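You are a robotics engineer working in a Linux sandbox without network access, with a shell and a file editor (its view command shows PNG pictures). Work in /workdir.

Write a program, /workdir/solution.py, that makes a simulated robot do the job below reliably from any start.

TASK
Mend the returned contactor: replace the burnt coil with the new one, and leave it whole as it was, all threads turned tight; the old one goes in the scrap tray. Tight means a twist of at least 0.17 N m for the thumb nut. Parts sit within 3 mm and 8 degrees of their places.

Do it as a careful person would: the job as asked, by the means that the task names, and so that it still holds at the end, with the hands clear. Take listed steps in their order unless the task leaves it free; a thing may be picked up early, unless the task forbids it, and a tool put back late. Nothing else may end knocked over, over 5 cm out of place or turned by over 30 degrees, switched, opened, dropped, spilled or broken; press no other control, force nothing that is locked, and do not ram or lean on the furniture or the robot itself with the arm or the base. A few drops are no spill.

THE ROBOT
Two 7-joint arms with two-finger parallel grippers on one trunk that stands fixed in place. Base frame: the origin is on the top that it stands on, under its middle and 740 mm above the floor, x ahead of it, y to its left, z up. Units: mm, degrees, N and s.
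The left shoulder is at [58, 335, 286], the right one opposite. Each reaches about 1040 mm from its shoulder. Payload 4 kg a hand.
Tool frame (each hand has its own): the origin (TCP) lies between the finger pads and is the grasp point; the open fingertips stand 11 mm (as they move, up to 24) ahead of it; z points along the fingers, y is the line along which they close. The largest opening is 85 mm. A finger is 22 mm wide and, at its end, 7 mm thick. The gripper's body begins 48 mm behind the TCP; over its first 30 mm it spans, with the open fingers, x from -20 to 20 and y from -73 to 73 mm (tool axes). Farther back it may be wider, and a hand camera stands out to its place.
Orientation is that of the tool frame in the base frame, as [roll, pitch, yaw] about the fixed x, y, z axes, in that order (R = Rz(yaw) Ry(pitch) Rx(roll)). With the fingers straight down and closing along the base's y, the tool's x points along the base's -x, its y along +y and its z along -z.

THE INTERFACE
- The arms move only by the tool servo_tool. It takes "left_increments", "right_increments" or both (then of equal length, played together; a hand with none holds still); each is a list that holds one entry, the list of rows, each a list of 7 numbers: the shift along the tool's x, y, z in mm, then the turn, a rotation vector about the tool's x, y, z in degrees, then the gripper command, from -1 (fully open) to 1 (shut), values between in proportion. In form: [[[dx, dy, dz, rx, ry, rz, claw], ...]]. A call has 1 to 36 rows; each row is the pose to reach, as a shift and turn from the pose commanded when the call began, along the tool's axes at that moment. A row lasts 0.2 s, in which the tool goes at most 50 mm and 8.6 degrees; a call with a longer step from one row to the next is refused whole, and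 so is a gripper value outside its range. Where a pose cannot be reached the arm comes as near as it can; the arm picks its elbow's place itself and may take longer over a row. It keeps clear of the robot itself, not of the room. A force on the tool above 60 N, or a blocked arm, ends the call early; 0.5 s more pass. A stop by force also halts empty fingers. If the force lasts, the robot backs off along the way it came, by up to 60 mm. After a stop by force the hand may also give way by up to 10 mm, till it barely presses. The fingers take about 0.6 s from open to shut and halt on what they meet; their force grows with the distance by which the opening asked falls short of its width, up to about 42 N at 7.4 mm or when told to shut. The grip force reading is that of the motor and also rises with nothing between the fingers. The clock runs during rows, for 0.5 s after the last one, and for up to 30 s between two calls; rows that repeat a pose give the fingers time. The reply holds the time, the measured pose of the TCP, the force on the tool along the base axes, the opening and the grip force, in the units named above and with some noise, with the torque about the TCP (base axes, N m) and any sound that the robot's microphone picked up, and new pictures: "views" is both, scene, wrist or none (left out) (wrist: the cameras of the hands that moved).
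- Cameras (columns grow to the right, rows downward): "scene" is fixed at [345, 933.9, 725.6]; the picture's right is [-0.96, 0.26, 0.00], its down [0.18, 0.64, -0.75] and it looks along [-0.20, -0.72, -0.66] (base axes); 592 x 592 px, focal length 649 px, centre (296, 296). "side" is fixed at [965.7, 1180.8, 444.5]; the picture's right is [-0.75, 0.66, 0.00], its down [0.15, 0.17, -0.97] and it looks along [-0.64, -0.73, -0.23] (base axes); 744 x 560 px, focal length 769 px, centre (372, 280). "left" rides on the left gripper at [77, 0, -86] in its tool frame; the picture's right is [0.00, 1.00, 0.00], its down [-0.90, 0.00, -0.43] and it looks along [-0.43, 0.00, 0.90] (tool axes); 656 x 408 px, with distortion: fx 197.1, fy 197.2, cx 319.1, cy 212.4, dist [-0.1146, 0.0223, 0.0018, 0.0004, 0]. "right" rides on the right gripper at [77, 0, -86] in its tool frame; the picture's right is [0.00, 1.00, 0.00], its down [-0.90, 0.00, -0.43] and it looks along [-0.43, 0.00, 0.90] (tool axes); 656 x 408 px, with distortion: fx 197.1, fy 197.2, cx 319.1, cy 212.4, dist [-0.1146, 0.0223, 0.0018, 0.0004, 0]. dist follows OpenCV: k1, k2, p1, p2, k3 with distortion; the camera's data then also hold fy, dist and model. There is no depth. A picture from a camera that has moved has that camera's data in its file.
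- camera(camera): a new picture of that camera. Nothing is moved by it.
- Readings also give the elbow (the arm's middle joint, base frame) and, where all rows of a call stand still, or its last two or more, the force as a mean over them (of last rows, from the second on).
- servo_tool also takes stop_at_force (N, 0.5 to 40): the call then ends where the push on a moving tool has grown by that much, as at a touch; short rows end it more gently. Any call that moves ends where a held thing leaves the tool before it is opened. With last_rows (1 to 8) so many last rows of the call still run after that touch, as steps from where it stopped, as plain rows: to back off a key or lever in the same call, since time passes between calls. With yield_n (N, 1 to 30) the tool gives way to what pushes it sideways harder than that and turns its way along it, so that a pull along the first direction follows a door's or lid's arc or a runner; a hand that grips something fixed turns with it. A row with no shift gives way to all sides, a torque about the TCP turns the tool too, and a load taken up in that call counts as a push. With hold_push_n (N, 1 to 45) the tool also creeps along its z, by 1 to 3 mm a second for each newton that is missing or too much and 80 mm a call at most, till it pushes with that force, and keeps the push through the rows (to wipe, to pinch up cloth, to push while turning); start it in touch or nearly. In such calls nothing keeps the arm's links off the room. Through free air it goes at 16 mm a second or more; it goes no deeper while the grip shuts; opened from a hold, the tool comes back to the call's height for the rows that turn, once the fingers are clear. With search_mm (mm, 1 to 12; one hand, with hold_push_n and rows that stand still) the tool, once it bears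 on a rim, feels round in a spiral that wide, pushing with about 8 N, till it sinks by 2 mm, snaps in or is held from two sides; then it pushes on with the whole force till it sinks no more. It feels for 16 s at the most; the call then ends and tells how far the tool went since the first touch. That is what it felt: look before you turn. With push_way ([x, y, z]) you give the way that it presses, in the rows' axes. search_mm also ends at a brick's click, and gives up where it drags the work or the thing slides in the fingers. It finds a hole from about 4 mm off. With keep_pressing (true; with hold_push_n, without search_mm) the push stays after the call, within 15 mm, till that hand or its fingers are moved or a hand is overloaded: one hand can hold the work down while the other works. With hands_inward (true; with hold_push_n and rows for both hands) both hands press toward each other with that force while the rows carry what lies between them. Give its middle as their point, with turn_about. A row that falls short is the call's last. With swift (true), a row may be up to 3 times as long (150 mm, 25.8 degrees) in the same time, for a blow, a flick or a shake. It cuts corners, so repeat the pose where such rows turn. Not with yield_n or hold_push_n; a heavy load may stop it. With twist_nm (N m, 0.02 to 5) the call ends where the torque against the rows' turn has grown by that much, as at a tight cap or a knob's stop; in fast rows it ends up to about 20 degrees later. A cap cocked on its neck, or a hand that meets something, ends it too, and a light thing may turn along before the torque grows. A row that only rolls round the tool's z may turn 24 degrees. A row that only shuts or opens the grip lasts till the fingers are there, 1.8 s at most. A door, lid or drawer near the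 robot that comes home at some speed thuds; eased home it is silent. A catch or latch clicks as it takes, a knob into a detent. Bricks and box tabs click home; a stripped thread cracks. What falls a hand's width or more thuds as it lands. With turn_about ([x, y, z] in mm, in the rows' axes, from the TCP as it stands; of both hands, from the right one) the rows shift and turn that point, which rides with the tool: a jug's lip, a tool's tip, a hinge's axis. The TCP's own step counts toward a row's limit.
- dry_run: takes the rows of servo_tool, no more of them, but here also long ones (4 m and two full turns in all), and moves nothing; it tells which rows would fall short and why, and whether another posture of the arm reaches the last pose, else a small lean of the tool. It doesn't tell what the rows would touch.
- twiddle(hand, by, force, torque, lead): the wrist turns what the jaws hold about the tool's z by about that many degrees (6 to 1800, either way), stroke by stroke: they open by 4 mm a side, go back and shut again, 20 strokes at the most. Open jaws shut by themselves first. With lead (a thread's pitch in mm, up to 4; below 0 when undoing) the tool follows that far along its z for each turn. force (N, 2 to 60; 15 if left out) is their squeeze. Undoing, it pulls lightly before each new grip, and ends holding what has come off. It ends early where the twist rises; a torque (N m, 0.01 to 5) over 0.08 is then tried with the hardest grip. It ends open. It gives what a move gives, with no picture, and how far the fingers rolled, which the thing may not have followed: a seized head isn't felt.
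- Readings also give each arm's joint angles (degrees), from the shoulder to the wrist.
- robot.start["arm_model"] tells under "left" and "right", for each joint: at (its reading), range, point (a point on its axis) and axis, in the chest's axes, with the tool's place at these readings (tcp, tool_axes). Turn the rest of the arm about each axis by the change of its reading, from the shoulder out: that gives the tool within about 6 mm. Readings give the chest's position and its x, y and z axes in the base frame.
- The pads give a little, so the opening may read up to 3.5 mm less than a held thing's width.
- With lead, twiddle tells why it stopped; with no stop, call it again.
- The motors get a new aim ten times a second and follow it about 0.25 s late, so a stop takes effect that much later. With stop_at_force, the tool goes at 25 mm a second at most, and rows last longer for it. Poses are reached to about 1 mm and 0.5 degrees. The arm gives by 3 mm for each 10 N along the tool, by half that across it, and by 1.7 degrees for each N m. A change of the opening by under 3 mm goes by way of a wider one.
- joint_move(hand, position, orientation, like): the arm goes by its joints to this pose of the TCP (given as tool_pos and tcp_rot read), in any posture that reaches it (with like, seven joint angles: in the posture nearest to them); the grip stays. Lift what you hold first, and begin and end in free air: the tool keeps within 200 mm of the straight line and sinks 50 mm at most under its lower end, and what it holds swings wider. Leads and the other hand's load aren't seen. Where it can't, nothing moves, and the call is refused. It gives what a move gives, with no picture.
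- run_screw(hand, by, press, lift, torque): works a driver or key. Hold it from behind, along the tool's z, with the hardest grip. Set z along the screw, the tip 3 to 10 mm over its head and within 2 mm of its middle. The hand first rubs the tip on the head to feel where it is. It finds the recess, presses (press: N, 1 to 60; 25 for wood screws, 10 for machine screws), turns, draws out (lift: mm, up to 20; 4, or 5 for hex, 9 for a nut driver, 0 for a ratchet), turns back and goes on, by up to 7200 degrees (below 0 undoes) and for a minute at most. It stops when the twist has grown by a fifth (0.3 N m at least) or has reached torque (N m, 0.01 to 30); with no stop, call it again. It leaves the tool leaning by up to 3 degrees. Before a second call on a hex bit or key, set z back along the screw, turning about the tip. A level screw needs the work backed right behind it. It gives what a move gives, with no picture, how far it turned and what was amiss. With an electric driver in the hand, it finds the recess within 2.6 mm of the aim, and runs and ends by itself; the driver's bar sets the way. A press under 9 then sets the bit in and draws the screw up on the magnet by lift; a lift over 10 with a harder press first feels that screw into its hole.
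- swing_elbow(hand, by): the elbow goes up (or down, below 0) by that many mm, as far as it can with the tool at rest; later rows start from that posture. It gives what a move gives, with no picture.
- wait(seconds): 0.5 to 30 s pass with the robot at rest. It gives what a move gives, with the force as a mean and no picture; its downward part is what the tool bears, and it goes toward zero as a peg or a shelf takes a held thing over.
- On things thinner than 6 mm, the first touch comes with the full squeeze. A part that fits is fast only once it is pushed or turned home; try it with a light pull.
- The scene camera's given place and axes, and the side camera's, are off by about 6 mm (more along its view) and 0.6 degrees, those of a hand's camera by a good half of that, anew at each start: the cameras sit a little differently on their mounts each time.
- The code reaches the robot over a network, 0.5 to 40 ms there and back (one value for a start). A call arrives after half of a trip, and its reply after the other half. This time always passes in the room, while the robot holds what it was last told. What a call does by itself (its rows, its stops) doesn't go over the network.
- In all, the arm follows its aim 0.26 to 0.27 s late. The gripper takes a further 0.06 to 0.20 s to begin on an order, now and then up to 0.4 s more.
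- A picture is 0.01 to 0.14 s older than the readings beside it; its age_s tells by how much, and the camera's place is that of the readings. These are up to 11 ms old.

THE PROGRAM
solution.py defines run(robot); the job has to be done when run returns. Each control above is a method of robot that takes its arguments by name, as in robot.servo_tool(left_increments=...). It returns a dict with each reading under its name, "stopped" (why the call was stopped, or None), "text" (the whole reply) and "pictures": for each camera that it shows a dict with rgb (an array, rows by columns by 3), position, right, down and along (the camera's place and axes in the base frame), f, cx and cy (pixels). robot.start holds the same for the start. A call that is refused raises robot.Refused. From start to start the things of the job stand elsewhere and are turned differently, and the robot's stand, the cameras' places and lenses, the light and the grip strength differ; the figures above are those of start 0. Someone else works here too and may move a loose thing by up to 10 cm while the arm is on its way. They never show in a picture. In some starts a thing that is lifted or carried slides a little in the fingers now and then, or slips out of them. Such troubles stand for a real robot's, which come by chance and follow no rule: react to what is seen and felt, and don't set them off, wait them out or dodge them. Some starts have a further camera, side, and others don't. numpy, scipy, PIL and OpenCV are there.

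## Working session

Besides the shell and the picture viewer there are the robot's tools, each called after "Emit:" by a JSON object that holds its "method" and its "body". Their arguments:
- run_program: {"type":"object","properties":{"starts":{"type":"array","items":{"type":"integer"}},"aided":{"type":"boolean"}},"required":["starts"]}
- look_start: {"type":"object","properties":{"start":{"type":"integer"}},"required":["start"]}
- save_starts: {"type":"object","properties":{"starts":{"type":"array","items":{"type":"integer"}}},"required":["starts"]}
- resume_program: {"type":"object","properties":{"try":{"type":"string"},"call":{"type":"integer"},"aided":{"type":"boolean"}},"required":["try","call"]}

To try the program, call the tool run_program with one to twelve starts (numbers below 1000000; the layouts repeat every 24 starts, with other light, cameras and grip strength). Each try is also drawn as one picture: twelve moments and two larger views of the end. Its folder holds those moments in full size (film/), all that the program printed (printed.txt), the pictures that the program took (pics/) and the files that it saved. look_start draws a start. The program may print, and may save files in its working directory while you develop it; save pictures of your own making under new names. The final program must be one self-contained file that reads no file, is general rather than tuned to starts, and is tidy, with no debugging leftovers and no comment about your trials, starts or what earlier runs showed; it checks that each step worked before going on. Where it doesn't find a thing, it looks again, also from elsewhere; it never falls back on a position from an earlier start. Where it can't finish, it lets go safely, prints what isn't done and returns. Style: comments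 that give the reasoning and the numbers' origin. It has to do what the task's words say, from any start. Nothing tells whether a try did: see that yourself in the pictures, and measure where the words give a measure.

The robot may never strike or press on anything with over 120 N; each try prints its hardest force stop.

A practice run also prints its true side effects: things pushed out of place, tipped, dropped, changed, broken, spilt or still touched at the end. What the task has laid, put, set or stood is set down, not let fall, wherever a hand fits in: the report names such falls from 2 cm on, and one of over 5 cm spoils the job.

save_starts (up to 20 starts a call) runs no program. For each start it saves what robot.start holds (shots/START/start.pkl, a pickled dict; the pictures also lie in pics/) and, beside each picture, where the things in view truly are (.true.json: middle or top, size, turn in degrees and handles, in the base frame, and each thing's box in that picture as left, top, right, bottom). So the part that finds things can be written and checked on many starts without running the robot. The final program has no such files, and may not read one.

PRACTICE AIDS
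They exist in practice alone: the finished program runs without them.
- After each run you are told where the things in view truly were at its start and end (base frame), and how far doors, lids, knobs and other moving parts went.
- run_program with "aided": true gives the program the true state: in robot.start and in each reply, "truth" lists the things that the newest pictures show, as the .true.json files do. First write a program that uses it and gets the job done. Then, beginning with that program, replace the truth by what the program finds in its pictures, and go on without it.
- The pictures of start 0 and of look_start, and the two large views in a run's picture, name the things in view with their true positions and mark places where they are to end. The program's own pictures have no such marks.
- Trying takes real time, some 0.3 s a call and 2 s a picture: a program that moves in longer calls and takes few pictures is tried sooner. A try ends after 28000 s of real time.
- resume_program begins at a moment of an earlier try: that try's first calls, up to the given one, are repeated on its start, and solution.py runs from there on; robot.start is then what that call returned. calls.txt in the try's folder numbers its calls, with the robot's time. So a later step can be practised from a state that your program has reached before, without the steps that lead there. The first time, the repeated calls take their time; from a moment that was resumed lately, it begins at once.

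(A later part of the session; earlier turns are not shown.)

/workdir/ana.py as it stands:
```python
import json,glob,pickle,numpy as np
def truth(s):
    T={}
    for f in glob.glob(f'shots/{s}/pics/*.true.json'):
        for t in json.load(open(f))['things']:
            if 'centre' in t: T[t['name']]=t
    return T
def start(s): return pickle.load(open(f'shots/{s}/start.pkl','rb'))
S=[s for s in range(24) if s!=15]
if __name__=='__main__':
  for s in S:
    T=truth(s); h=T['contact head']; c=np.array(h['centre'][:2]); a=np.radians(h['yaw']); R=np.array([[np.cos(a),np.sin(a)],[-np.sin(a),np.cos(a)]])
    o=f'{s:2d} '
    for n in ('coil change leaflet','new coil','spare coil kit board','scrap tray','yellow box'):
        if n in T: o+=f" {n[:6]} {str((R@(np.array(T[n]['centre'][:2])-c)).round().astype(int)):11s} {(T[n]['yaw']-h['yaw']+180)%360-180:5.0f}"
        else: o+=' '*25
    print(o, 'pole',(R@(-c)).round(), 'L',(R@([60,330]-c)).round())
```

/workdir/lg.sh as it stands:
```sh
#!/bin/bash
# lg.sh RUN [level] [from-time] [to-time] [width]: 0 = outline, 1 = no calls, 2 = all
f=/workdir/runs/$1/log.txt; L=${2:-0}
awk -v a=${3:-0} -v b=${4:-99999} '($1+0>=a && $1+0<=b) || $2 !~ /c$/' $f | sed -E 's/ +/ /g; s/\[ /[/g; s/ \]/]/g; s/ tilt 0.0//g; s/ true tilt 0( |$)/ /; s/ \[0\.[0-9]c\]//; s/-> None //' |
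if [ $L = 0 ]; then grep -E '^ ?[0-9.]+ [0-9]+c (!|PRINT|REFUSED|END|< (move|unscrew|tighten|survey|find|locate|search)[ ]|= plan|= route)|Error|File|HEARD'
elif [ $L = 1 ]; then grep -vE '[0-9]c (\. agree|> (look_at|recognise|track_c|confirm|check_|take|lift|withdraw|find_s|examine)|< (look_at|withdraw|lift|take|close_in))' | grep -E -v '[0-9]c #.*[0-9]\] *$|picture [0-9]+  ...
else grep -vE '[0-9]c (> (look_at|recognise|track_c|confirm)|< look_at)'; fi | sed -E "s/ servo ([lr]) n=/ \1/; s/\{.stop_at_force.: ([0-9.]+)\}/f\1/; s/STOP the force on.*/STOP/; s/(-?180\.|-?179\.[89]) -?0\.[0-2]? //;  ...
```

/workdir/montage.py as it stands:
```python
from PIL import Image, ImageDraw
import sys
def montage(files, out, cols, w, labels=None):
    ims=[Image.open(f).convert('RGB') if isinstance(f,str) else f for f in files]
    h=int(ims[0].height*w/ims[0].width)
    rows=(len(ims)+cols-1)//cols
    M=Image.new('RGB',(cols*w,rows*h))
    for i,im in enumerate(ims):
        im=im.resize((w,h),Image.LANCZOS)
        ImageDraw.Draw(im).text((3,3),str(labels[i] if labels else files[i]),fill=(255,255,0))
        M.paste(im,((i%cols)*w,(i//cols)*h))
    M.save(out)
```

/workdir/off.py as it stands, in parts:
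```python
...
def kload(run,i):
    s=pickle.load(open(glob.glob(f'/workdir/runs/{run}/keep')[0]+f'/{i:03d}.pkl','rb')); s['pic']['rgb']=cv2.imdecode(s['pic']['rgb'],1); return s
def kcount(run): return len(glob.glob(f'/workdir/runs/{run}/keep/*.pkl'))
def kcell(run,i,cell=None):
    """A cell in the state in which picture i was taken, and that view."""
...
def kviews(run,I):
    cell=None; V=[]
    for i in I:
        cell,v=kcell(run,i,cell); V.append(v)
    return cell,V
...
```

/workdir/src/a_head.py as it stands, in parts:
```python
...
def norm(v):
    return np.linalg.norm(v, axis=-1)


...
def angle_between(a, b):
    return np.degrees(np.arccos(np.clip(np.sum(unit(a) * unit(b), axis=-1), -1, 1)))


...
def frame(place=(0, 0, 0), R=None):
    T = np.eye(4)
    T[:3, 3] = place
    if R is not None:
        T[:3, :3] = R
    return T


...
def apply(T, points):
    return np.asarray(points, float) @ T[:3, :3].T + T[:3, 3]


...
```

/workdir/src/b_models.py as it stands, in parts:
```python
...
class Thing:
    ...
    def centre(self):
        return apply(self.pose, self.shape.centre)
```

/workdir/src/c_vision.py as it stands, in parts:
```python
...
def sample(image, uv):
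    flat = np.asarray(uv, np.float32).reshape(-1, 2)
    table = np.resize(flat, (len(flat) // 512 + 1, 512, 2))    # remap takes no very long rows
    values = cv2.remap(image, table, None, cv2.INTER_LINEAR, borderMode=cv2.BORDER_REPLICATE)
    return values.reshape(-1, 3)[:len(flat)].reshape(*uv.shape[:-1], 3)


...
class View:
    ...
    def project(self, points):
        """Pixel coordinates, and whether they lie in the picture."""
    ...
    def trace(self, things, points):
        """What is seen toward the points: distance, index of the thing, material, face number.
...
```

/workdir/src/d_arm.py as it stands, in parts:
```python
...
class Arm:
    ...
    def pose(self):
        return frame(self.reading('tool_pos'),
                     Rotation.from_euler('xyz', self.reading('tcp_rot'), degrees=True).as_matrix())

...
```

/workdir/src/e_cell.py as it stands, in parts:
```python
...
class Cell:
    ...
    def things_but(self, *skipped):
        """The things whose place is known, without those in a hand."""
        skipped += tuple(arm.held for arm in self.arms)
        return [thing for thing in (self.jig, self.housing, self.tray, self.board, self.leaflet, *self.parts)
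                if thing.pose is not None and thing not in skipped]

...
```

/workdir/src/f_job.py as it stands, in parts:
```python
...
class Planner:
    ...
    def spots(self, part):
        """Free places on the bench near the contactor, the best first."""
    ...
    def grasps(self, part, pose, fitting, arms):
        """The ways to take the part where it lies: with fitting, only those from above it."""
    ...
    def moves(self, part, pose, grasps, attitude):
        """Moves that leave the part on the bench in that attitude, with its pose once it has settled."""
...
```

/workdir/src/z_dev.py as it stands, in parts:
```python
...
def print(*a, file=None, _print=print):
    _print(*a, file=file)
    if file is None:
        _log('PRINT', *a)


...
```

```bash
cd /workdir; ./lg.sh 025_start5 2 1040 1102 200 | cut -c1-200 | head -70; echo; ./lg.sh 025_start5 2 590 598 220 | grep '#' | tail -4;  ./lg.sh 025_start5 2 660 688 220 | grep '#' | tail -9; grep -E "#[0-9]+ (servo|swing) r" runs/025_start5/log.txt | sed -E 's/ +/ /g' | cut -c1-200 | awk '$1<690' | tail -4
```

```text
1041.0 39c #457 l10 [0. 0. 0.1] {'twist_nm': 0.12} -> [58.4 -209.3 128.] [-175.7] F [-0.8 -0.1 -0.1] T 0.02 w 34.8 0.0 q [35 83 62 106] el95 
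1044.9 39c #458 l10 [0. 0. 0.1] {'twist_nm': 0.12} -> [58.6 -208.8 128.3] [-175.7] F [1. 1.1 0.3] T -0.04 w 34.4 0.0 q [34 83 62 106] el91 
1046.2 39c #459 l10 [0. 0. 0.1] {'twist_nm': 0.12} -> [58.4 -209.4 128.4] [-178.2] F [-0.3 -1.1 -0.3] T 0.06 w 23.7 16.2 q [33 82 62 107] el86 STOP stopped in row 3 (left hand): the torque grew by t 
1046.2 39c > draw_up(left, [58.6 -208.9 129.4] yaw -175.8 tilt 179.9, 64.89, 0.02)
1047.3 39c #460 l2 [0. 0. 0.] -> [58.4 -209.4 128.4] [-178.3] F [-0.1 -0.5 0.] T 0.06 w 23.7 37.0 q [33 83 62 107] el86 
1048.1 39c #461 l1 [0. 0. 0. 0. 0. 3.] -> [58.5 -209.3 128.4] [178.9] F [0.3 0.9 -0.1] T 0.17 w 23.7 37.0 q [32 83 61 110] el83 
1048.8 39c #462 l1 [0. 0. 0. 0. 0. 3.] -> [58.5 -209.3 128.4] [175.8] F [-2.2 1.6 -0.6] T 0.24 w 23.7 37.6 q [31 82 61 112] el85 
1049.6 39c #463 l1 [0. 0. 0. 0. 0. 3.] -> [58.8 -209.2 128.4] [173.1] F [-1.5 0.6 -0.3] T 0.23 w 23.7 37.6 q [30 82 61 115] el79 
1050.3 39c #464 l1 [0. 0. 0. 0. 0. 3.] -> [59.1 -208.9 128.5] [170.1] F [-2.3 -1.3 0.9] T 0.29 w 23.7 37.2 q [31 83 61 118] el82 
1051.1 39c #465 l1 [0. 0. 0. 0. 0. 3.] -> [58.7 -208.9 128.4] [167.4] F [-1.9 0.8 0.8] T 0.4 w 23.7 36.9 q [30 82 61 120] el79 
1051.1 39c < draw_up -> True
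1052.2 39c #466 l2 [0. 0. 0.] -> [59.2 -208.8 128.3] [166.6] F [0.3 -0.4 0.3] T -0.01 w 38.2 0.1 q [30 82 61 121] el79 
1053.5 39c #467 l4 [-0.1 0.1 -40.] -> [58.9 -208.3 169.8] [166.6] F [0.2 0.1 -0.2] T -0.04 w 38.2 0.1 q [30 80 66 119] el71 
1053.5 39c > check_seat(thumb nut, left, 1.50)
1053.5 39c #468 picture 90 left
1053.5 39c . agree contactor e=0.60 c=0.44 q=0.82 at [59.4 -175.4 -0.] yaw 89.1
1053.5 39c < track_contactor housing: c=[59.3 -175.2 62.] yaw 89.1 | err [-0.7 -0.2 -0.] dyaw 0.1
1053.5 39c . agree thumb nut e=0.61 c=0.84 q=1.03 at [58.4 -209.1 103.7] yaw 119.1 tilt 0.7
1053.5 39c ! check_seat Mishap the thumb nut does not sit right
1053.5 39c ! tighten Mishap the thumb nut does not sit right
1053.5 39c PRINT Trying again: the thumb nut does not sit right.
1053.5 39c > withdraw()
1055.8 39c #469 wait l n=0 {'seconds': 1.5} -> [58.8 -208.2 169.4] [166.6] F [0.6 0.3 0.1] T 0.01 w 38.2 0.0 q [30 80 66 119] el71 
1057.0 39c #470 l3 [0. 0. -30.] -> [58.2 -209. 198.8] [166.6] F [0. 0.4 -0.4] T 0.0 w 38.2 0.0 q [32 77 71 119] el72 
1058.1 39c #471 l3 [0. 0. -30.] -> [58.4 -209. 229.] [166.6] F [0. 0.8 0.] T 0.01 w 38.2 0.1 q [32 74 75 117] el69 
1058.1 39c < withdraw -> None
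1058.1 39c > tighten(thumb nut)
1058.1 39c > locate(thumb nut)
1058.1 39c > search(thumb nut)
1059.9 40c #472 l2 [0. 0. 0.] -> [58.4 -208.9 229.] [166.6] F [-0.4 -0.3 0.] T 0.03 w 85.2 0.1 q [32 74 75 117] el69 
1063.3 40c #473 l14 [15.7 67.7 9.2 0. 0.1 -73.4] -> [59.2 -140.4 219.] [-120.3] F [0.2 0.3 0.2] T 0.0 w 85.2 0.1 q [52 90 70 55] el119 
1063.3 40c #474 picture 91 left
1065.5 40c #475 swing l n=0 {'by': 300} -> [59.6 -140.4 218.8] [-120.3] F [-0.2 -0.3 -0.9] T -0.02 w 85.2 0.1 q [12 90 65 36] el19 SHORT 
1070.3 40c #476 l21 [-49. 29.1 -1. 0.1 -0. -144.2] -> [58.7 -82.6 219.9] [24.3] F [-0.9 -1. 0.1] T -0.01 w 85.2 0.1 q [46 101 63 -96] el84 
1072.2 40c #477 l7 [5.7 -13.1 -0.2 0. 0. -36.1] -> [59. -68. 220.5] [60.2] F [-0.1 0.7 0.1] T 0.03 w 85.2 0.0 q [56 104 64 -127] el107 
1072.2 40c #478 picture 92 left
1072.2 40c #479 picture 93 scene
1072.2 40c = candidates(thumb nut, views[91, 92, 93], list10, [58.7 -209.2 0.], 400) -> 1.75@[458. -321.1]/-73 1.09@[95.3 -183.3]/-97 0.39@[95.4 -150.2]/87 0.38@[141.5 82.7]/-13 0.29@[128.8 87.2]/-33 
1072.2 40c > examine(thumb nut, [449.9 -323.7 12.2], list10)
1074.8 40c #480 swing l n=0 {'by': 300} -> [59.2 -68.3 220.7] [60.2] F [0.5 -0.1 0.] T 0.02 w 85.2 0.1 q [27 103 61 -140] el41 SHORT 
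1079.5 40c #481 l21 [41. 343.7 134.1 0.1 -0.1 30.2] -> [376.8 -203.3 86.4] [29.9] F [0. 0. 0.6] T -0.01 w 85.2 0.2 q [18 63 65 -79] el40 
1079.5 40c #482 picture 94 left
1082.6 41c #483 l12 [1. 70. 0. 0. 0. 60.] -> [413.2 -263. 87.] [-179.9 0.3 -29.9] F [0.5 0.5 -0.2] T 0.02 w 85.2 0.0 q [6 36 79 -27] el6 
1082.6 41c #484 picture 95 left
1087.2 41c #485 l20 [0. 0. 0. 0. 0. 120.] -> [413.1 -262.9 86.2] [-150.] F [-0.5 0.1 -0.4] T 0.0 w 85.2 0.1 q [-14 36 79 86] el28 
1087.2 41c #486 picture 96 left
1087.2 41c . agree thumb nut e=0.07 c=-0.99 q=-0.43 at [477.5 -317.2 12.1] yaw 104.2 tilt 94.2
1087.2 41c . agree thumb nut e=0.15 c=-0.99 q=-0.34 at [485.6 -309.6 4.7] yaw -1.4 tilt 44.1
1087.2 41c . agree thumb nut e=0.10 c=-0.99 q=-0.40 at [484. -321.4 13.3] yaw -174.0 tilt 94.5
1087.2 41c . agree thumb nut e=0.07 c=-0.99 q=-0.42 at [477.6 -309.1 10.7] yaw 71.7 tilt 99.5
1087.2 41c . agree thumb nut e=0.07 c=-0.99 q=-0.43 at [494.1 -312.3 13.8] yaw -86.8 tilt 94.3
1087.2 41c . agree thumb nut e=0.10 c=-0.99 q=-0.40 at [486.5 -301.8 12.2] yaw -9.1 tilt 94.0
1087.2 42c . agree thumb nut e=0.09 c=-0.99 q=-0.40 at [478.1 -293.8 36.9] yaw -85.7 tilt 106.2
1087.2 42c . agree thumb nut e=0.07 c=-0.99 q=-0.42 at [472.7 -305.3 24.9] yaw -80.1 tilt 82.5
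1087.2 42c . agree thumb nut e=0.09 c=-0.99 q=-0.41 at [493.9 -303.7 26.4] yaw 117.6 tilt 73.1
1087.2 42c . agree thumb nut e=0.16 c=-0.99 q=-0.34 at [476.5 -318.9 43.2] yaw -33.5 tilt 135.5
1087.2 42c . agree thumb nut e=0.11 c=-0.99 q=-0.39 at [479.9 -295.5 28.] yaw -164.5 tilt 69.8
1087.2 42c . agree thumb nut e=0.18 c=-0.99 q=-0.32 at [483.3 -295.5 19.2] yaw -166.3 tilt 44.1
1087.2 42c . agree thumb nut e=0.10 c=-0.99 q=-0.40 at [484.5 -314.7 34.9] yaw -30.4 tilt 105.4
1087.2 42c . agree thumb nut e=0.10 c=-0.99 q=-0.40 at [476.6 -309.9 39.2] yaw -77.9 tilt 138.1
1087.2 42c < recognise -> [[483.3 -295.5 19.2] yaw -166.3 tilt 44.1, -0.32] [1.5c]
1087.2 42c < examine -> False thumb nut: c=[58.7 -209.2 110.5] yaw 119.1 | err [-0.3 -0.2 0.5] dyaw 104.1 [1.7c]
1087.2 42c > examine(thumb nut, [59.3 -175.2 72.], list10)
1093.4 42c #487 l20 [227.9 314.5 -59.7 -0. -0. -30.] -> [57.4 -105.1 146.9] [-119.8] F [-0.1 0.1 0.6] T -0.01 w 85.2 0.0 q [-9 102 50 24] el27 
1093.4 42c #488 picture 97 left
1097.2 42c #489 l16 [60.7 -34.9 -0. -0. -0. -90.] -> [57.9 -174.9 147.5] [-29.9] F [-0.3 0.6 0.3] T 0.02 w 85.2 0.0 q [15 89 57 -52] el32 
1097.2 42c #490 picture 98 left
1101.0 42c #491 l16 [0. 0. 0. -0. -0. -90.] -> [58. -175.1 146.5] [59.9] F [-0.3 0.8 -0.4] T 0.01 w 85.2 0.0 q [38 89 61 -128] el101 
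1101.0 42c #492 picture 99 left
1101.0 43c . agree thumb nut e=0.53 c=0.01 q=0.54 at [70.5 -167.3 21.5] yaw 93.2 tilt 84.7

 593.0 30c #256 picture 58 left
 593.8 30c #257 l1 [-0.1 0. -0. 0. -0. -0.1] -> [180.7 -288.1 96.1] [180. -6.8 -90.1] F [0.7 -0.2 0.1] T 0.03 w 78.6 0.1 q [28 71 57 30] el71 
 596.7 30c #258 l13 [0.2 0.3 60.2 -0. 0.1 0.] f5 -> [179.5 -295.1 44.4] [180. -6.8 -90.1] F [0. -0.1 -0.1] T 0.01 w 78.6 0.2 q [26 71 52 30] el70 SHORT 
 597.8 30c #259 swing l n=0 {'by': 300} -> [180.5 -294.6 45.] [179.9 -7. -90.2] F [0.3 -0.1 0.2] T 0.02 w 78.6 0.0 q [21 71 51 28] el59 SHORT 
 677.9 31c #295 l13 [-0.3 0.1 60.] f5 -> [178.9 -293. 35.8] [179.9 -6.9 149.6] F [0.2 0.4 -1.6] T 0.03 w 78.6 0.0 q [-11 52 70 130] el34 
 677.9 31c #296 picture 64 left
 679.4 31c #297 l2 [0. 0. 0.] -> [179. -293.1 36.1] [180. -6.9 149.6] F [1.1 0.8 0.9] T 0.02 w 55.8 39.1 q [-11 52 70 130] el33 
 680.9 31c #298 l6 [6.7 0. -54.6] -> [177.8 -293.2 70.] [179.9 -6.9 149.6] F [-0.1 0.1 -1.4] T -0.02 w 55.8 39.1 q [-12 50 73 130] el36 SHORT 
 681.7 31c #299 swing l n=0 {'by': 300} -> [177.9 -293.2 70.1] [179.9 -6.9 149.6] F [-0.4 0. -2.2] T 0.06 w 55.8 38.7 q [-12 50 73 130] el36 SHORT 
 683.8 31c #300 wait l n=0 {'seconds': 1.5} -> [177.9 -293.2 70.1] [179.9 -6.9 149.6] F [0.4 0.7 -1.2] T 0.02 w 55.8 39.4 q [-12 50 73 130] el36 
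 684.7 31c #301 swing r n=0 {'by': 300} -> [-174. -465.9 379.2] [-149.7] F [0.1 0.1 0.3] T -0.01 w 78.3 0.2 q [44 100 88 -10] el61 SHORT 
 686.4 32c #302 l27 [-0.2 -0.4 -20.9 14.7 0.1 -119.8] -> [187.1 -293.1 78.2] [178.6 -5.8 168.6] F [-0.2 0.3 -1.5] T -0.01 w 55.8 38.8 q [-8 52 73 113] el24 SHORT 
 687.2 32c #303 swing l n=0 {'by': 300} -> [186.9 -293. 77.7] [178.6 -5.8 168.6] F [-0.4 -0.8 -1.6] T 0.03 w 55.8 38.8 q [-8 52 72 113] el24 SHORT 
 663.9 31c #288 servo r n=9 [ -7.5 124.2 -57.3 -2.2 8.1 22.1] -> [-174.1 -465.7 379.2] [ 180. 0.1 -149.7] F [-0.4 0.6 -0.6] T -0.01 w 78.3 0.0 q [ 54 100 89 -16] el98 
 665.2 31c #289 swing r n=0 {'by': 300} -> [-174.1 -466. 379.2] [ 180. 0.1 -149.7] F [-0.7 -0.1 -0.5] T 0.03 w 78.3 0.1 q [ 44 100 88 -10] el60 SHORT 
 674.0 31c #292 swing r n=0 {'by': 300} -> [-174. -465.9 379.2] [ 180. 0.1 -149.7] F [-0.3 -0.5 -1.6] T 0.01 w 78.3 0.1 q [ 44 100 88 -10] el61 SHORT 
 684.7 31c #301 swing r n=0 {'by': 300} -> [-174. -465.9 379.2] [ 180. 0.1 -149.7] F [0.1 0.1 0.3] T -0.01 w 78.3 0.2 q [ 44 100 88 -10] el61 SHORT 
```

```bash
cd /workdir; ./lg.sh 025_start0 2 868 915 200 | grep -v '#' | head -40; ./lg.sh 023_start18 0 380 600 170 | head; python3 - <<'E'
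from off import *
n=kcount('025_start0'); m=kcount('023_start18')
ims=[Image.fromarray(kload('025_start0',i)['pic']['rgb']) for i in (n-2,n-1)]+[Image.fromarray(kload('023_start18',i)['pic']['rgb']) for i in (m-2,m-1)]
montage(ims,'pics/m.png',2,600,['0','0','18','18'])
print([t for t in kload('025_start0',n-1)['truth'] if t['name']=='thumb nut'])
print([t for t in kload('023_start18',m-1)['truth'] if 'armat' in t['name']])
E
```

```text
 869.0 37c ! lift Mishap a part slipped out of the fingers
 869.0 37c ! move Mishap a part slipped out of the fingers
 869.0 37c ! tighten Mishap a part slipped out of the fingers
 869.0 37c PRINT Trying again: a part slipped out of the fingers.
 869.0 37c > withdraw()
 871.0 37c < withdraw -> None
 871.0 37c > tighten(thumb nut)
 871.0 37c > locate(thumb nut)
 871.0 37c > search(thumb nut)
 884.2 38c = candidates(thumb nut, views[91, 92, 93], list10, [9.7 134.9 0.], 400) -> 5.64@[-15.5 101.7]/-160 1.29@[149.6 142.1]/87 0.89@[149.1 190.3]/87 0.49@[190.2 495.3]/107 0.45@[115.2 511.2]/-57 
 884.2 38c > examine(thumb nut, [-15.5 101.7 8.6], list10)
 903.7 38c . agree thumb nut e=0.69 c=0.92 q=1.14 at [-13.9 101.7 17.6] yaw -165.0 tilt 176.6
 903.7 38c . agree thumb nut e=0.58 c=0.91 q=1.04 at [-13.3 101.8 -4.4] yaw -0.0 tilt 5.2
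 903.7 38c . agree thumb nut e=0.50 c=0.89 q=0.95 at [-19.6 95.6 0.4] yaw 135.3 tilt 46.8
 903.7 38c . agree thumb nut e=0.47 c=0.88 q=0.90 at [-7.7 97.7 0.7] yaw -121.4 tilt 48.4
 903.7 38c . agree thumb nut e=0.52 c=0.90 q=0.97 at [-14.8 92.3 0.5] yaw 171.6 tilt 54.8
 903.7 38c . agree thumb nut e=0.52 c=0.81 q=0.92 at [-8.6 100.9 1.1] yaw -91.2 tilt 40.3
 903.7 38c . agree thumb nut e=0.66 c=0.91 q=1.12 at [-14.2 101.3 17.1] yaw -165.0 tilt 180.0
 903.7 38c < recognise -> [[-14.2 101.3 17.1] yaw -165.0 tilt 180.0, 1.14]
 903.7 38c < examine -> True thumb nut: c=[-14.2 101.3 8.6] yaw -165.0 tilt 180.0 | err [-0.2 0.3 -0.4] dyaw 118.0 true tilt 180
 903.7 38c < search thumb nut: c=[-14.2 101.3 8.6] yaw -165.0 tilt 180.0 | err [-0.2 0.3 -0.4] dyaw 118.0 true tilt 180 [1.7c]
 903.7 38c < locate thumb nut: c=[-14.2 101.3 8.6] yaw -165.0 tilt 180.0 | err [-0.2 0.3 -0.4] dyaw 118.0 true tilt 180 [1.7c]
 903.7 38c > move(thumb nut, seat)
 903.7 39c ! plan Mishap the thumb nut lies where the fingers cannot take it
 903.7 39c ! move Mishap the thumb nut lies where the fingers cannot take it
 903.7 39c ! tighten Mishap the thumb nut lies where the fingers cannot take it
 903.7 39c PRINT Trying again: the thumb nut lies where the fingers cannot take it.
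 903.7 39c > withdraw()
 909.5 39c < withdraw -> None
 909.5 39c > tighten(thumb nut)
 909.5 39c > move(thumb nut, seat)
 909.5 40c ! plan Mishap the thumb nut lies where the fingers cannot take it
 909.5 40c ! move Mishap the thumb nut lies where the fingers cannot take it
 909.5 40c ! tighten Mishap the thumb nut lies where the fingers cannot take it
 909.5 40c PRINT Trying again: the thumb nut lies where the fingers cannot take it.
 909.5 40c > withdraw()
 912.2 40c < withdraw -> None
 912.2 40c > tighten(thumb nut)
 912.2 40c > move(thumb nut, seat)
 912.2 40c ! plan Mishap the thumb nut lies where the fingers cannot take it
 387.0 24c = route([-132.7 -63.9 94.5] yaw 89.4 tilt 180.0) -> 5 legs [1.3c]
 391.7 24c #138 r36 [-248.7 -122.5 75. -2. 1.1 -8.9] -> [71. -29.7 228.] [-175. -1. 102.1] F [-0.5 -0.7 0.3] T 0.0 w 32.8 0.1 q [2 117 58 23] el3 STOP stopped in row 15 (
 391.7 24c ! set_down Mishap a part slipped out of the fingers
 391.7 24c ! move Mishap a part slipped out of the fingers
 391.7 24c PRINT Trying again: a part slipped out of the fingers.
 421.1 26c < search armature: c=[79.1 175. 21.1] yaw -159.5 tilt 180.0 | err [-0.9 -0. 0.1] dyaw -178.5 true tilt 175 [2.2c]
 421.1 26c < locate armature: c=[79.1 175. 21.1] yaw -159.5 tilt 180.0 | err [-0.9 -0. 0.1] dyaw -178.5 true tilt 175 [2.2c]
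 421.1 26c < move armature: c=[79.1 175. 21.1] yaw -159.5 tilt 180.0 | err [-0.9 -0. 0.1] dyaw -178.5 true tilt 175 [2.2c]
 431.7 27c < find scrap tray: c=[40.3 489.7 15.] yaw 95.8 | err [0.3 -0.3 0.] dyaw -0.2
 431.7 27c = plan(burnt coil, tray, None) -> Step(Grasp(right at [0. -1.5 33.] y=[0. -1. 0.] z=[0. 0. -1.] w=45.0 o=67) -> [129.3 235.1 0.1] yaw 59.7 last=False) burnt co
[{'name': 'thumb nut', 'centre': [-14.0, 101.0, 9.0], 'size': [25.0, 25.0, 17.0], 'yaw': 77.0, 'tilt': 180, 'foot_top_z': [0.0, 17.0]}, {'name': 'thumb nut', 'centre': [110.0, 209.0, 110.0], 'size': [25.0, 25.0, 17.0], 'yaw': -112.0, 'tilt': 0, 'foot_top_z': [102.0, 119.0]}]
[{'name': 'sprung armature', 'centre': [80.0, 175.0, 21.0], 'size': [52.0, 46.0, 42.0], 'yaw': 19.0, 'tilt': 175, 'foot_top_z': [-2.0, 45.0]}]
```

View /workdir/pics/m.png

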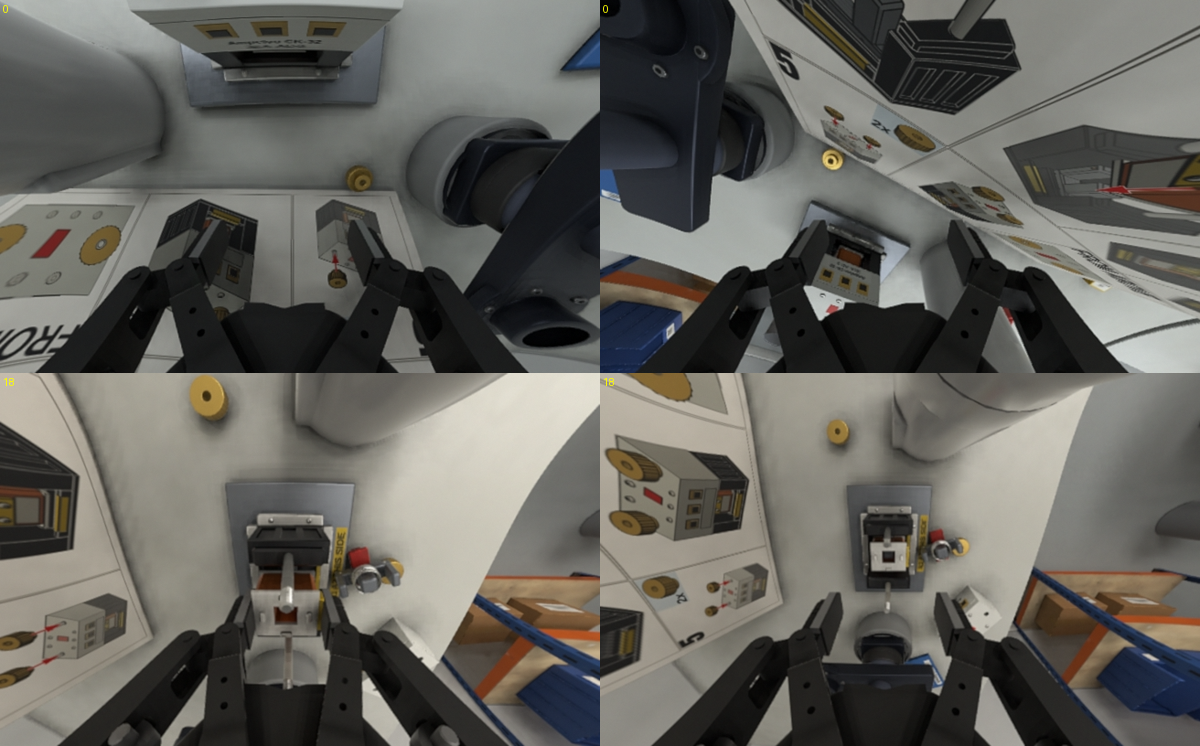

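```bash
cd /workdir; cat > t17.py <<'E'
from off import *
for run,idx in (('025_start0',1),('023_start18',3)):
    c,v=kcell(run,kcount(run)-1); c.worker=c.arms[1]; P=Planner(c); part=c.parts[idx]
    if run=='025_start0':
        part.pose=frame((-14.2,101.3,17.1),rot(180*X)); part.fitted=None
    print(run,part.name,part.centre,part.pose[2,:3],[ (t.name,t.centre.round().tolist()) for t in c.things_but()])
    t0=time.time(); G=P.grasps(part,part.pose,False,c.arms); print(len(G),time.time()-t0)
    print(sorted(set((g.arm.name,round(angle_between((part.pose@g.pose)[:3,2],-Z))) for g in G)))
    for A in part.attitudes:
        t0=time.time(); M=list(P.moves(part,part.pose,G,A)); print(A[2],len(M),round(time.time()-t0,1),sorted(set(tuple(apply(r,part.shape.centre)[:2].round().tolist()) for s,r in M)))
    print(P.spots(part)[0].shape)
E
python3 t17.py
```

```text
025_start0 thumb nut [-14.2 101.3   8.6] [ 0.  0. -1.] [('jig', [109.0, 175.0, 9.0]), ('housing', [109.0, 175.0, 62.0]), ('scrap tray', [191.0, 510.0, 15.0]), ('board', [126.0, -131.0, 4.0]), ('leaflet', [-98.0, 272.0, 130.0]), ('thumb nut', [109.0, 209.0, 111.0]), ('thumb nut', [-14.0, 101.0, 9.0]), ('head', [109.0, 175.0, 79.0]), ('armature', [109.0, 175.0, 70.0]), ('burnt coil', [191.0, 511.0, 20.0]), ('new coil', [111.0, 175.0, 41.0])]
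0 0.1768324375152588
[]
[0. 0. 1.] 0 0.0 []
[-0.1  1.   0. ] 0 0.0 []
[-0.1  0.7  0.7] 0 0.0 []
[-0.  0. -1.] 0 0.0 []
(110, 3)
023_start18 armature [ 79.1 175.   21.1] [-0. -0. -1.] [('jig', [10.0, 175.0, 8.0]), ('housing', [10.0, 175.0, 62.0]), ('scrap tray', [40.0, 489.0, 15.0]), ('board', [57.0, -142.0, 4.0]), ('leaflet', [-236.0, 283.0, 130.0]), ('thumb nut', [111.0, 174.0, 9.0]), ('thumb nut', [-49.0, 315.0, 9.0]), ('head', [131.0, 54.0, 23.0]), ('armature', [79.0, 175.0, 21.0]), ('burnt coil', [39.0, 487.0, 20.0]), ('new coil', [11.0, 175.0, 40.0])]
13 0.10705375671386719
[('left', 45), ('left', 51), ('right', 0), ('right', 15), ('right', 30), ('right', 38), ('right', 45), ('right', 51)]
[0. 0. 1.] 0 0.0 []
[ 0.7 -0.6 -0.4] 0 0.0 []
[ 0.7  0.6 -0.4] 0 0.0 []
[0.  0.9 0.5] 0 0.0 []
[-1.  0.  0.] 6 1.6 [(-110.0, 15.0), (-110.0, 55.0), (-110.0, 95.0), (-110.0, 175.0), (-110.0, 215.0), (-90.0, -65.0)]
[ 0.7 -0.7  0. ] 0 0.0 []
[ 0.6  0.  -0.8] 17 1.6 [(-110.0, 15.0), (-110.0, 55.0), (-110.0, 95.0), (-110.0, 135.0), (-110.0, 175.0), (-110.0, 215.0), (-110.0, 255.0)]
[-0.  0. -1.] 14 1.5 [(-110.0, 15.0), (-110.0, 55.0), (-110.0, 135.0), (-110.0, 175.0), (-110.0, 215.0), (-110.0, 255.0), (-90.0, -65.0), (-89.0, 375.0), (-89.0, 455.0)]
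[0.7 0.7 0. ] 0 0.0 []
(35, 3)
```

```bash
cd /workdir; python3 - <<'E'
from off import *
ims=[];L=[]
for run in ('025_start0','025_start8','025_start5','023_start3'):
    n=[i for i in range(4,22) if kload(run,i)['tag'].startswith('survey') or 'look_at' in kload(run,i)['tag']]
    c,V=kviews(run,list(range(0,13))); V=[v for v in V if v.eye[2]>250]
    c,_=kcell(run,20,c)
    xs,ys=np.meshgrid(np.arange(-900,900,2.5),np.arange(600,-300,-2.5)); P=apply(c.jig.pose,np.stack([xs,ys,0*xs],-1))
    best=np.full(xs.shape,np.inf); im=np.zeros((*xs.shape,3))
    for v in V:
        uv,ins=v.project(P); ins&=v.trace([],P)[1]<0
        d=norm(P-v.eye)**2/v.eye[2]/v.focal[0]; m=ins&(d<best); best[m]=d[m]; im[m]=sample(v.tone,uv)[m]
    ims.append(Image.fromarray(np.clip(im*190,0,255).astype('u1'))); L.append(run)
montage(ims,'pics/m.png',2,720,L)
E
```

```text
(no output)
```

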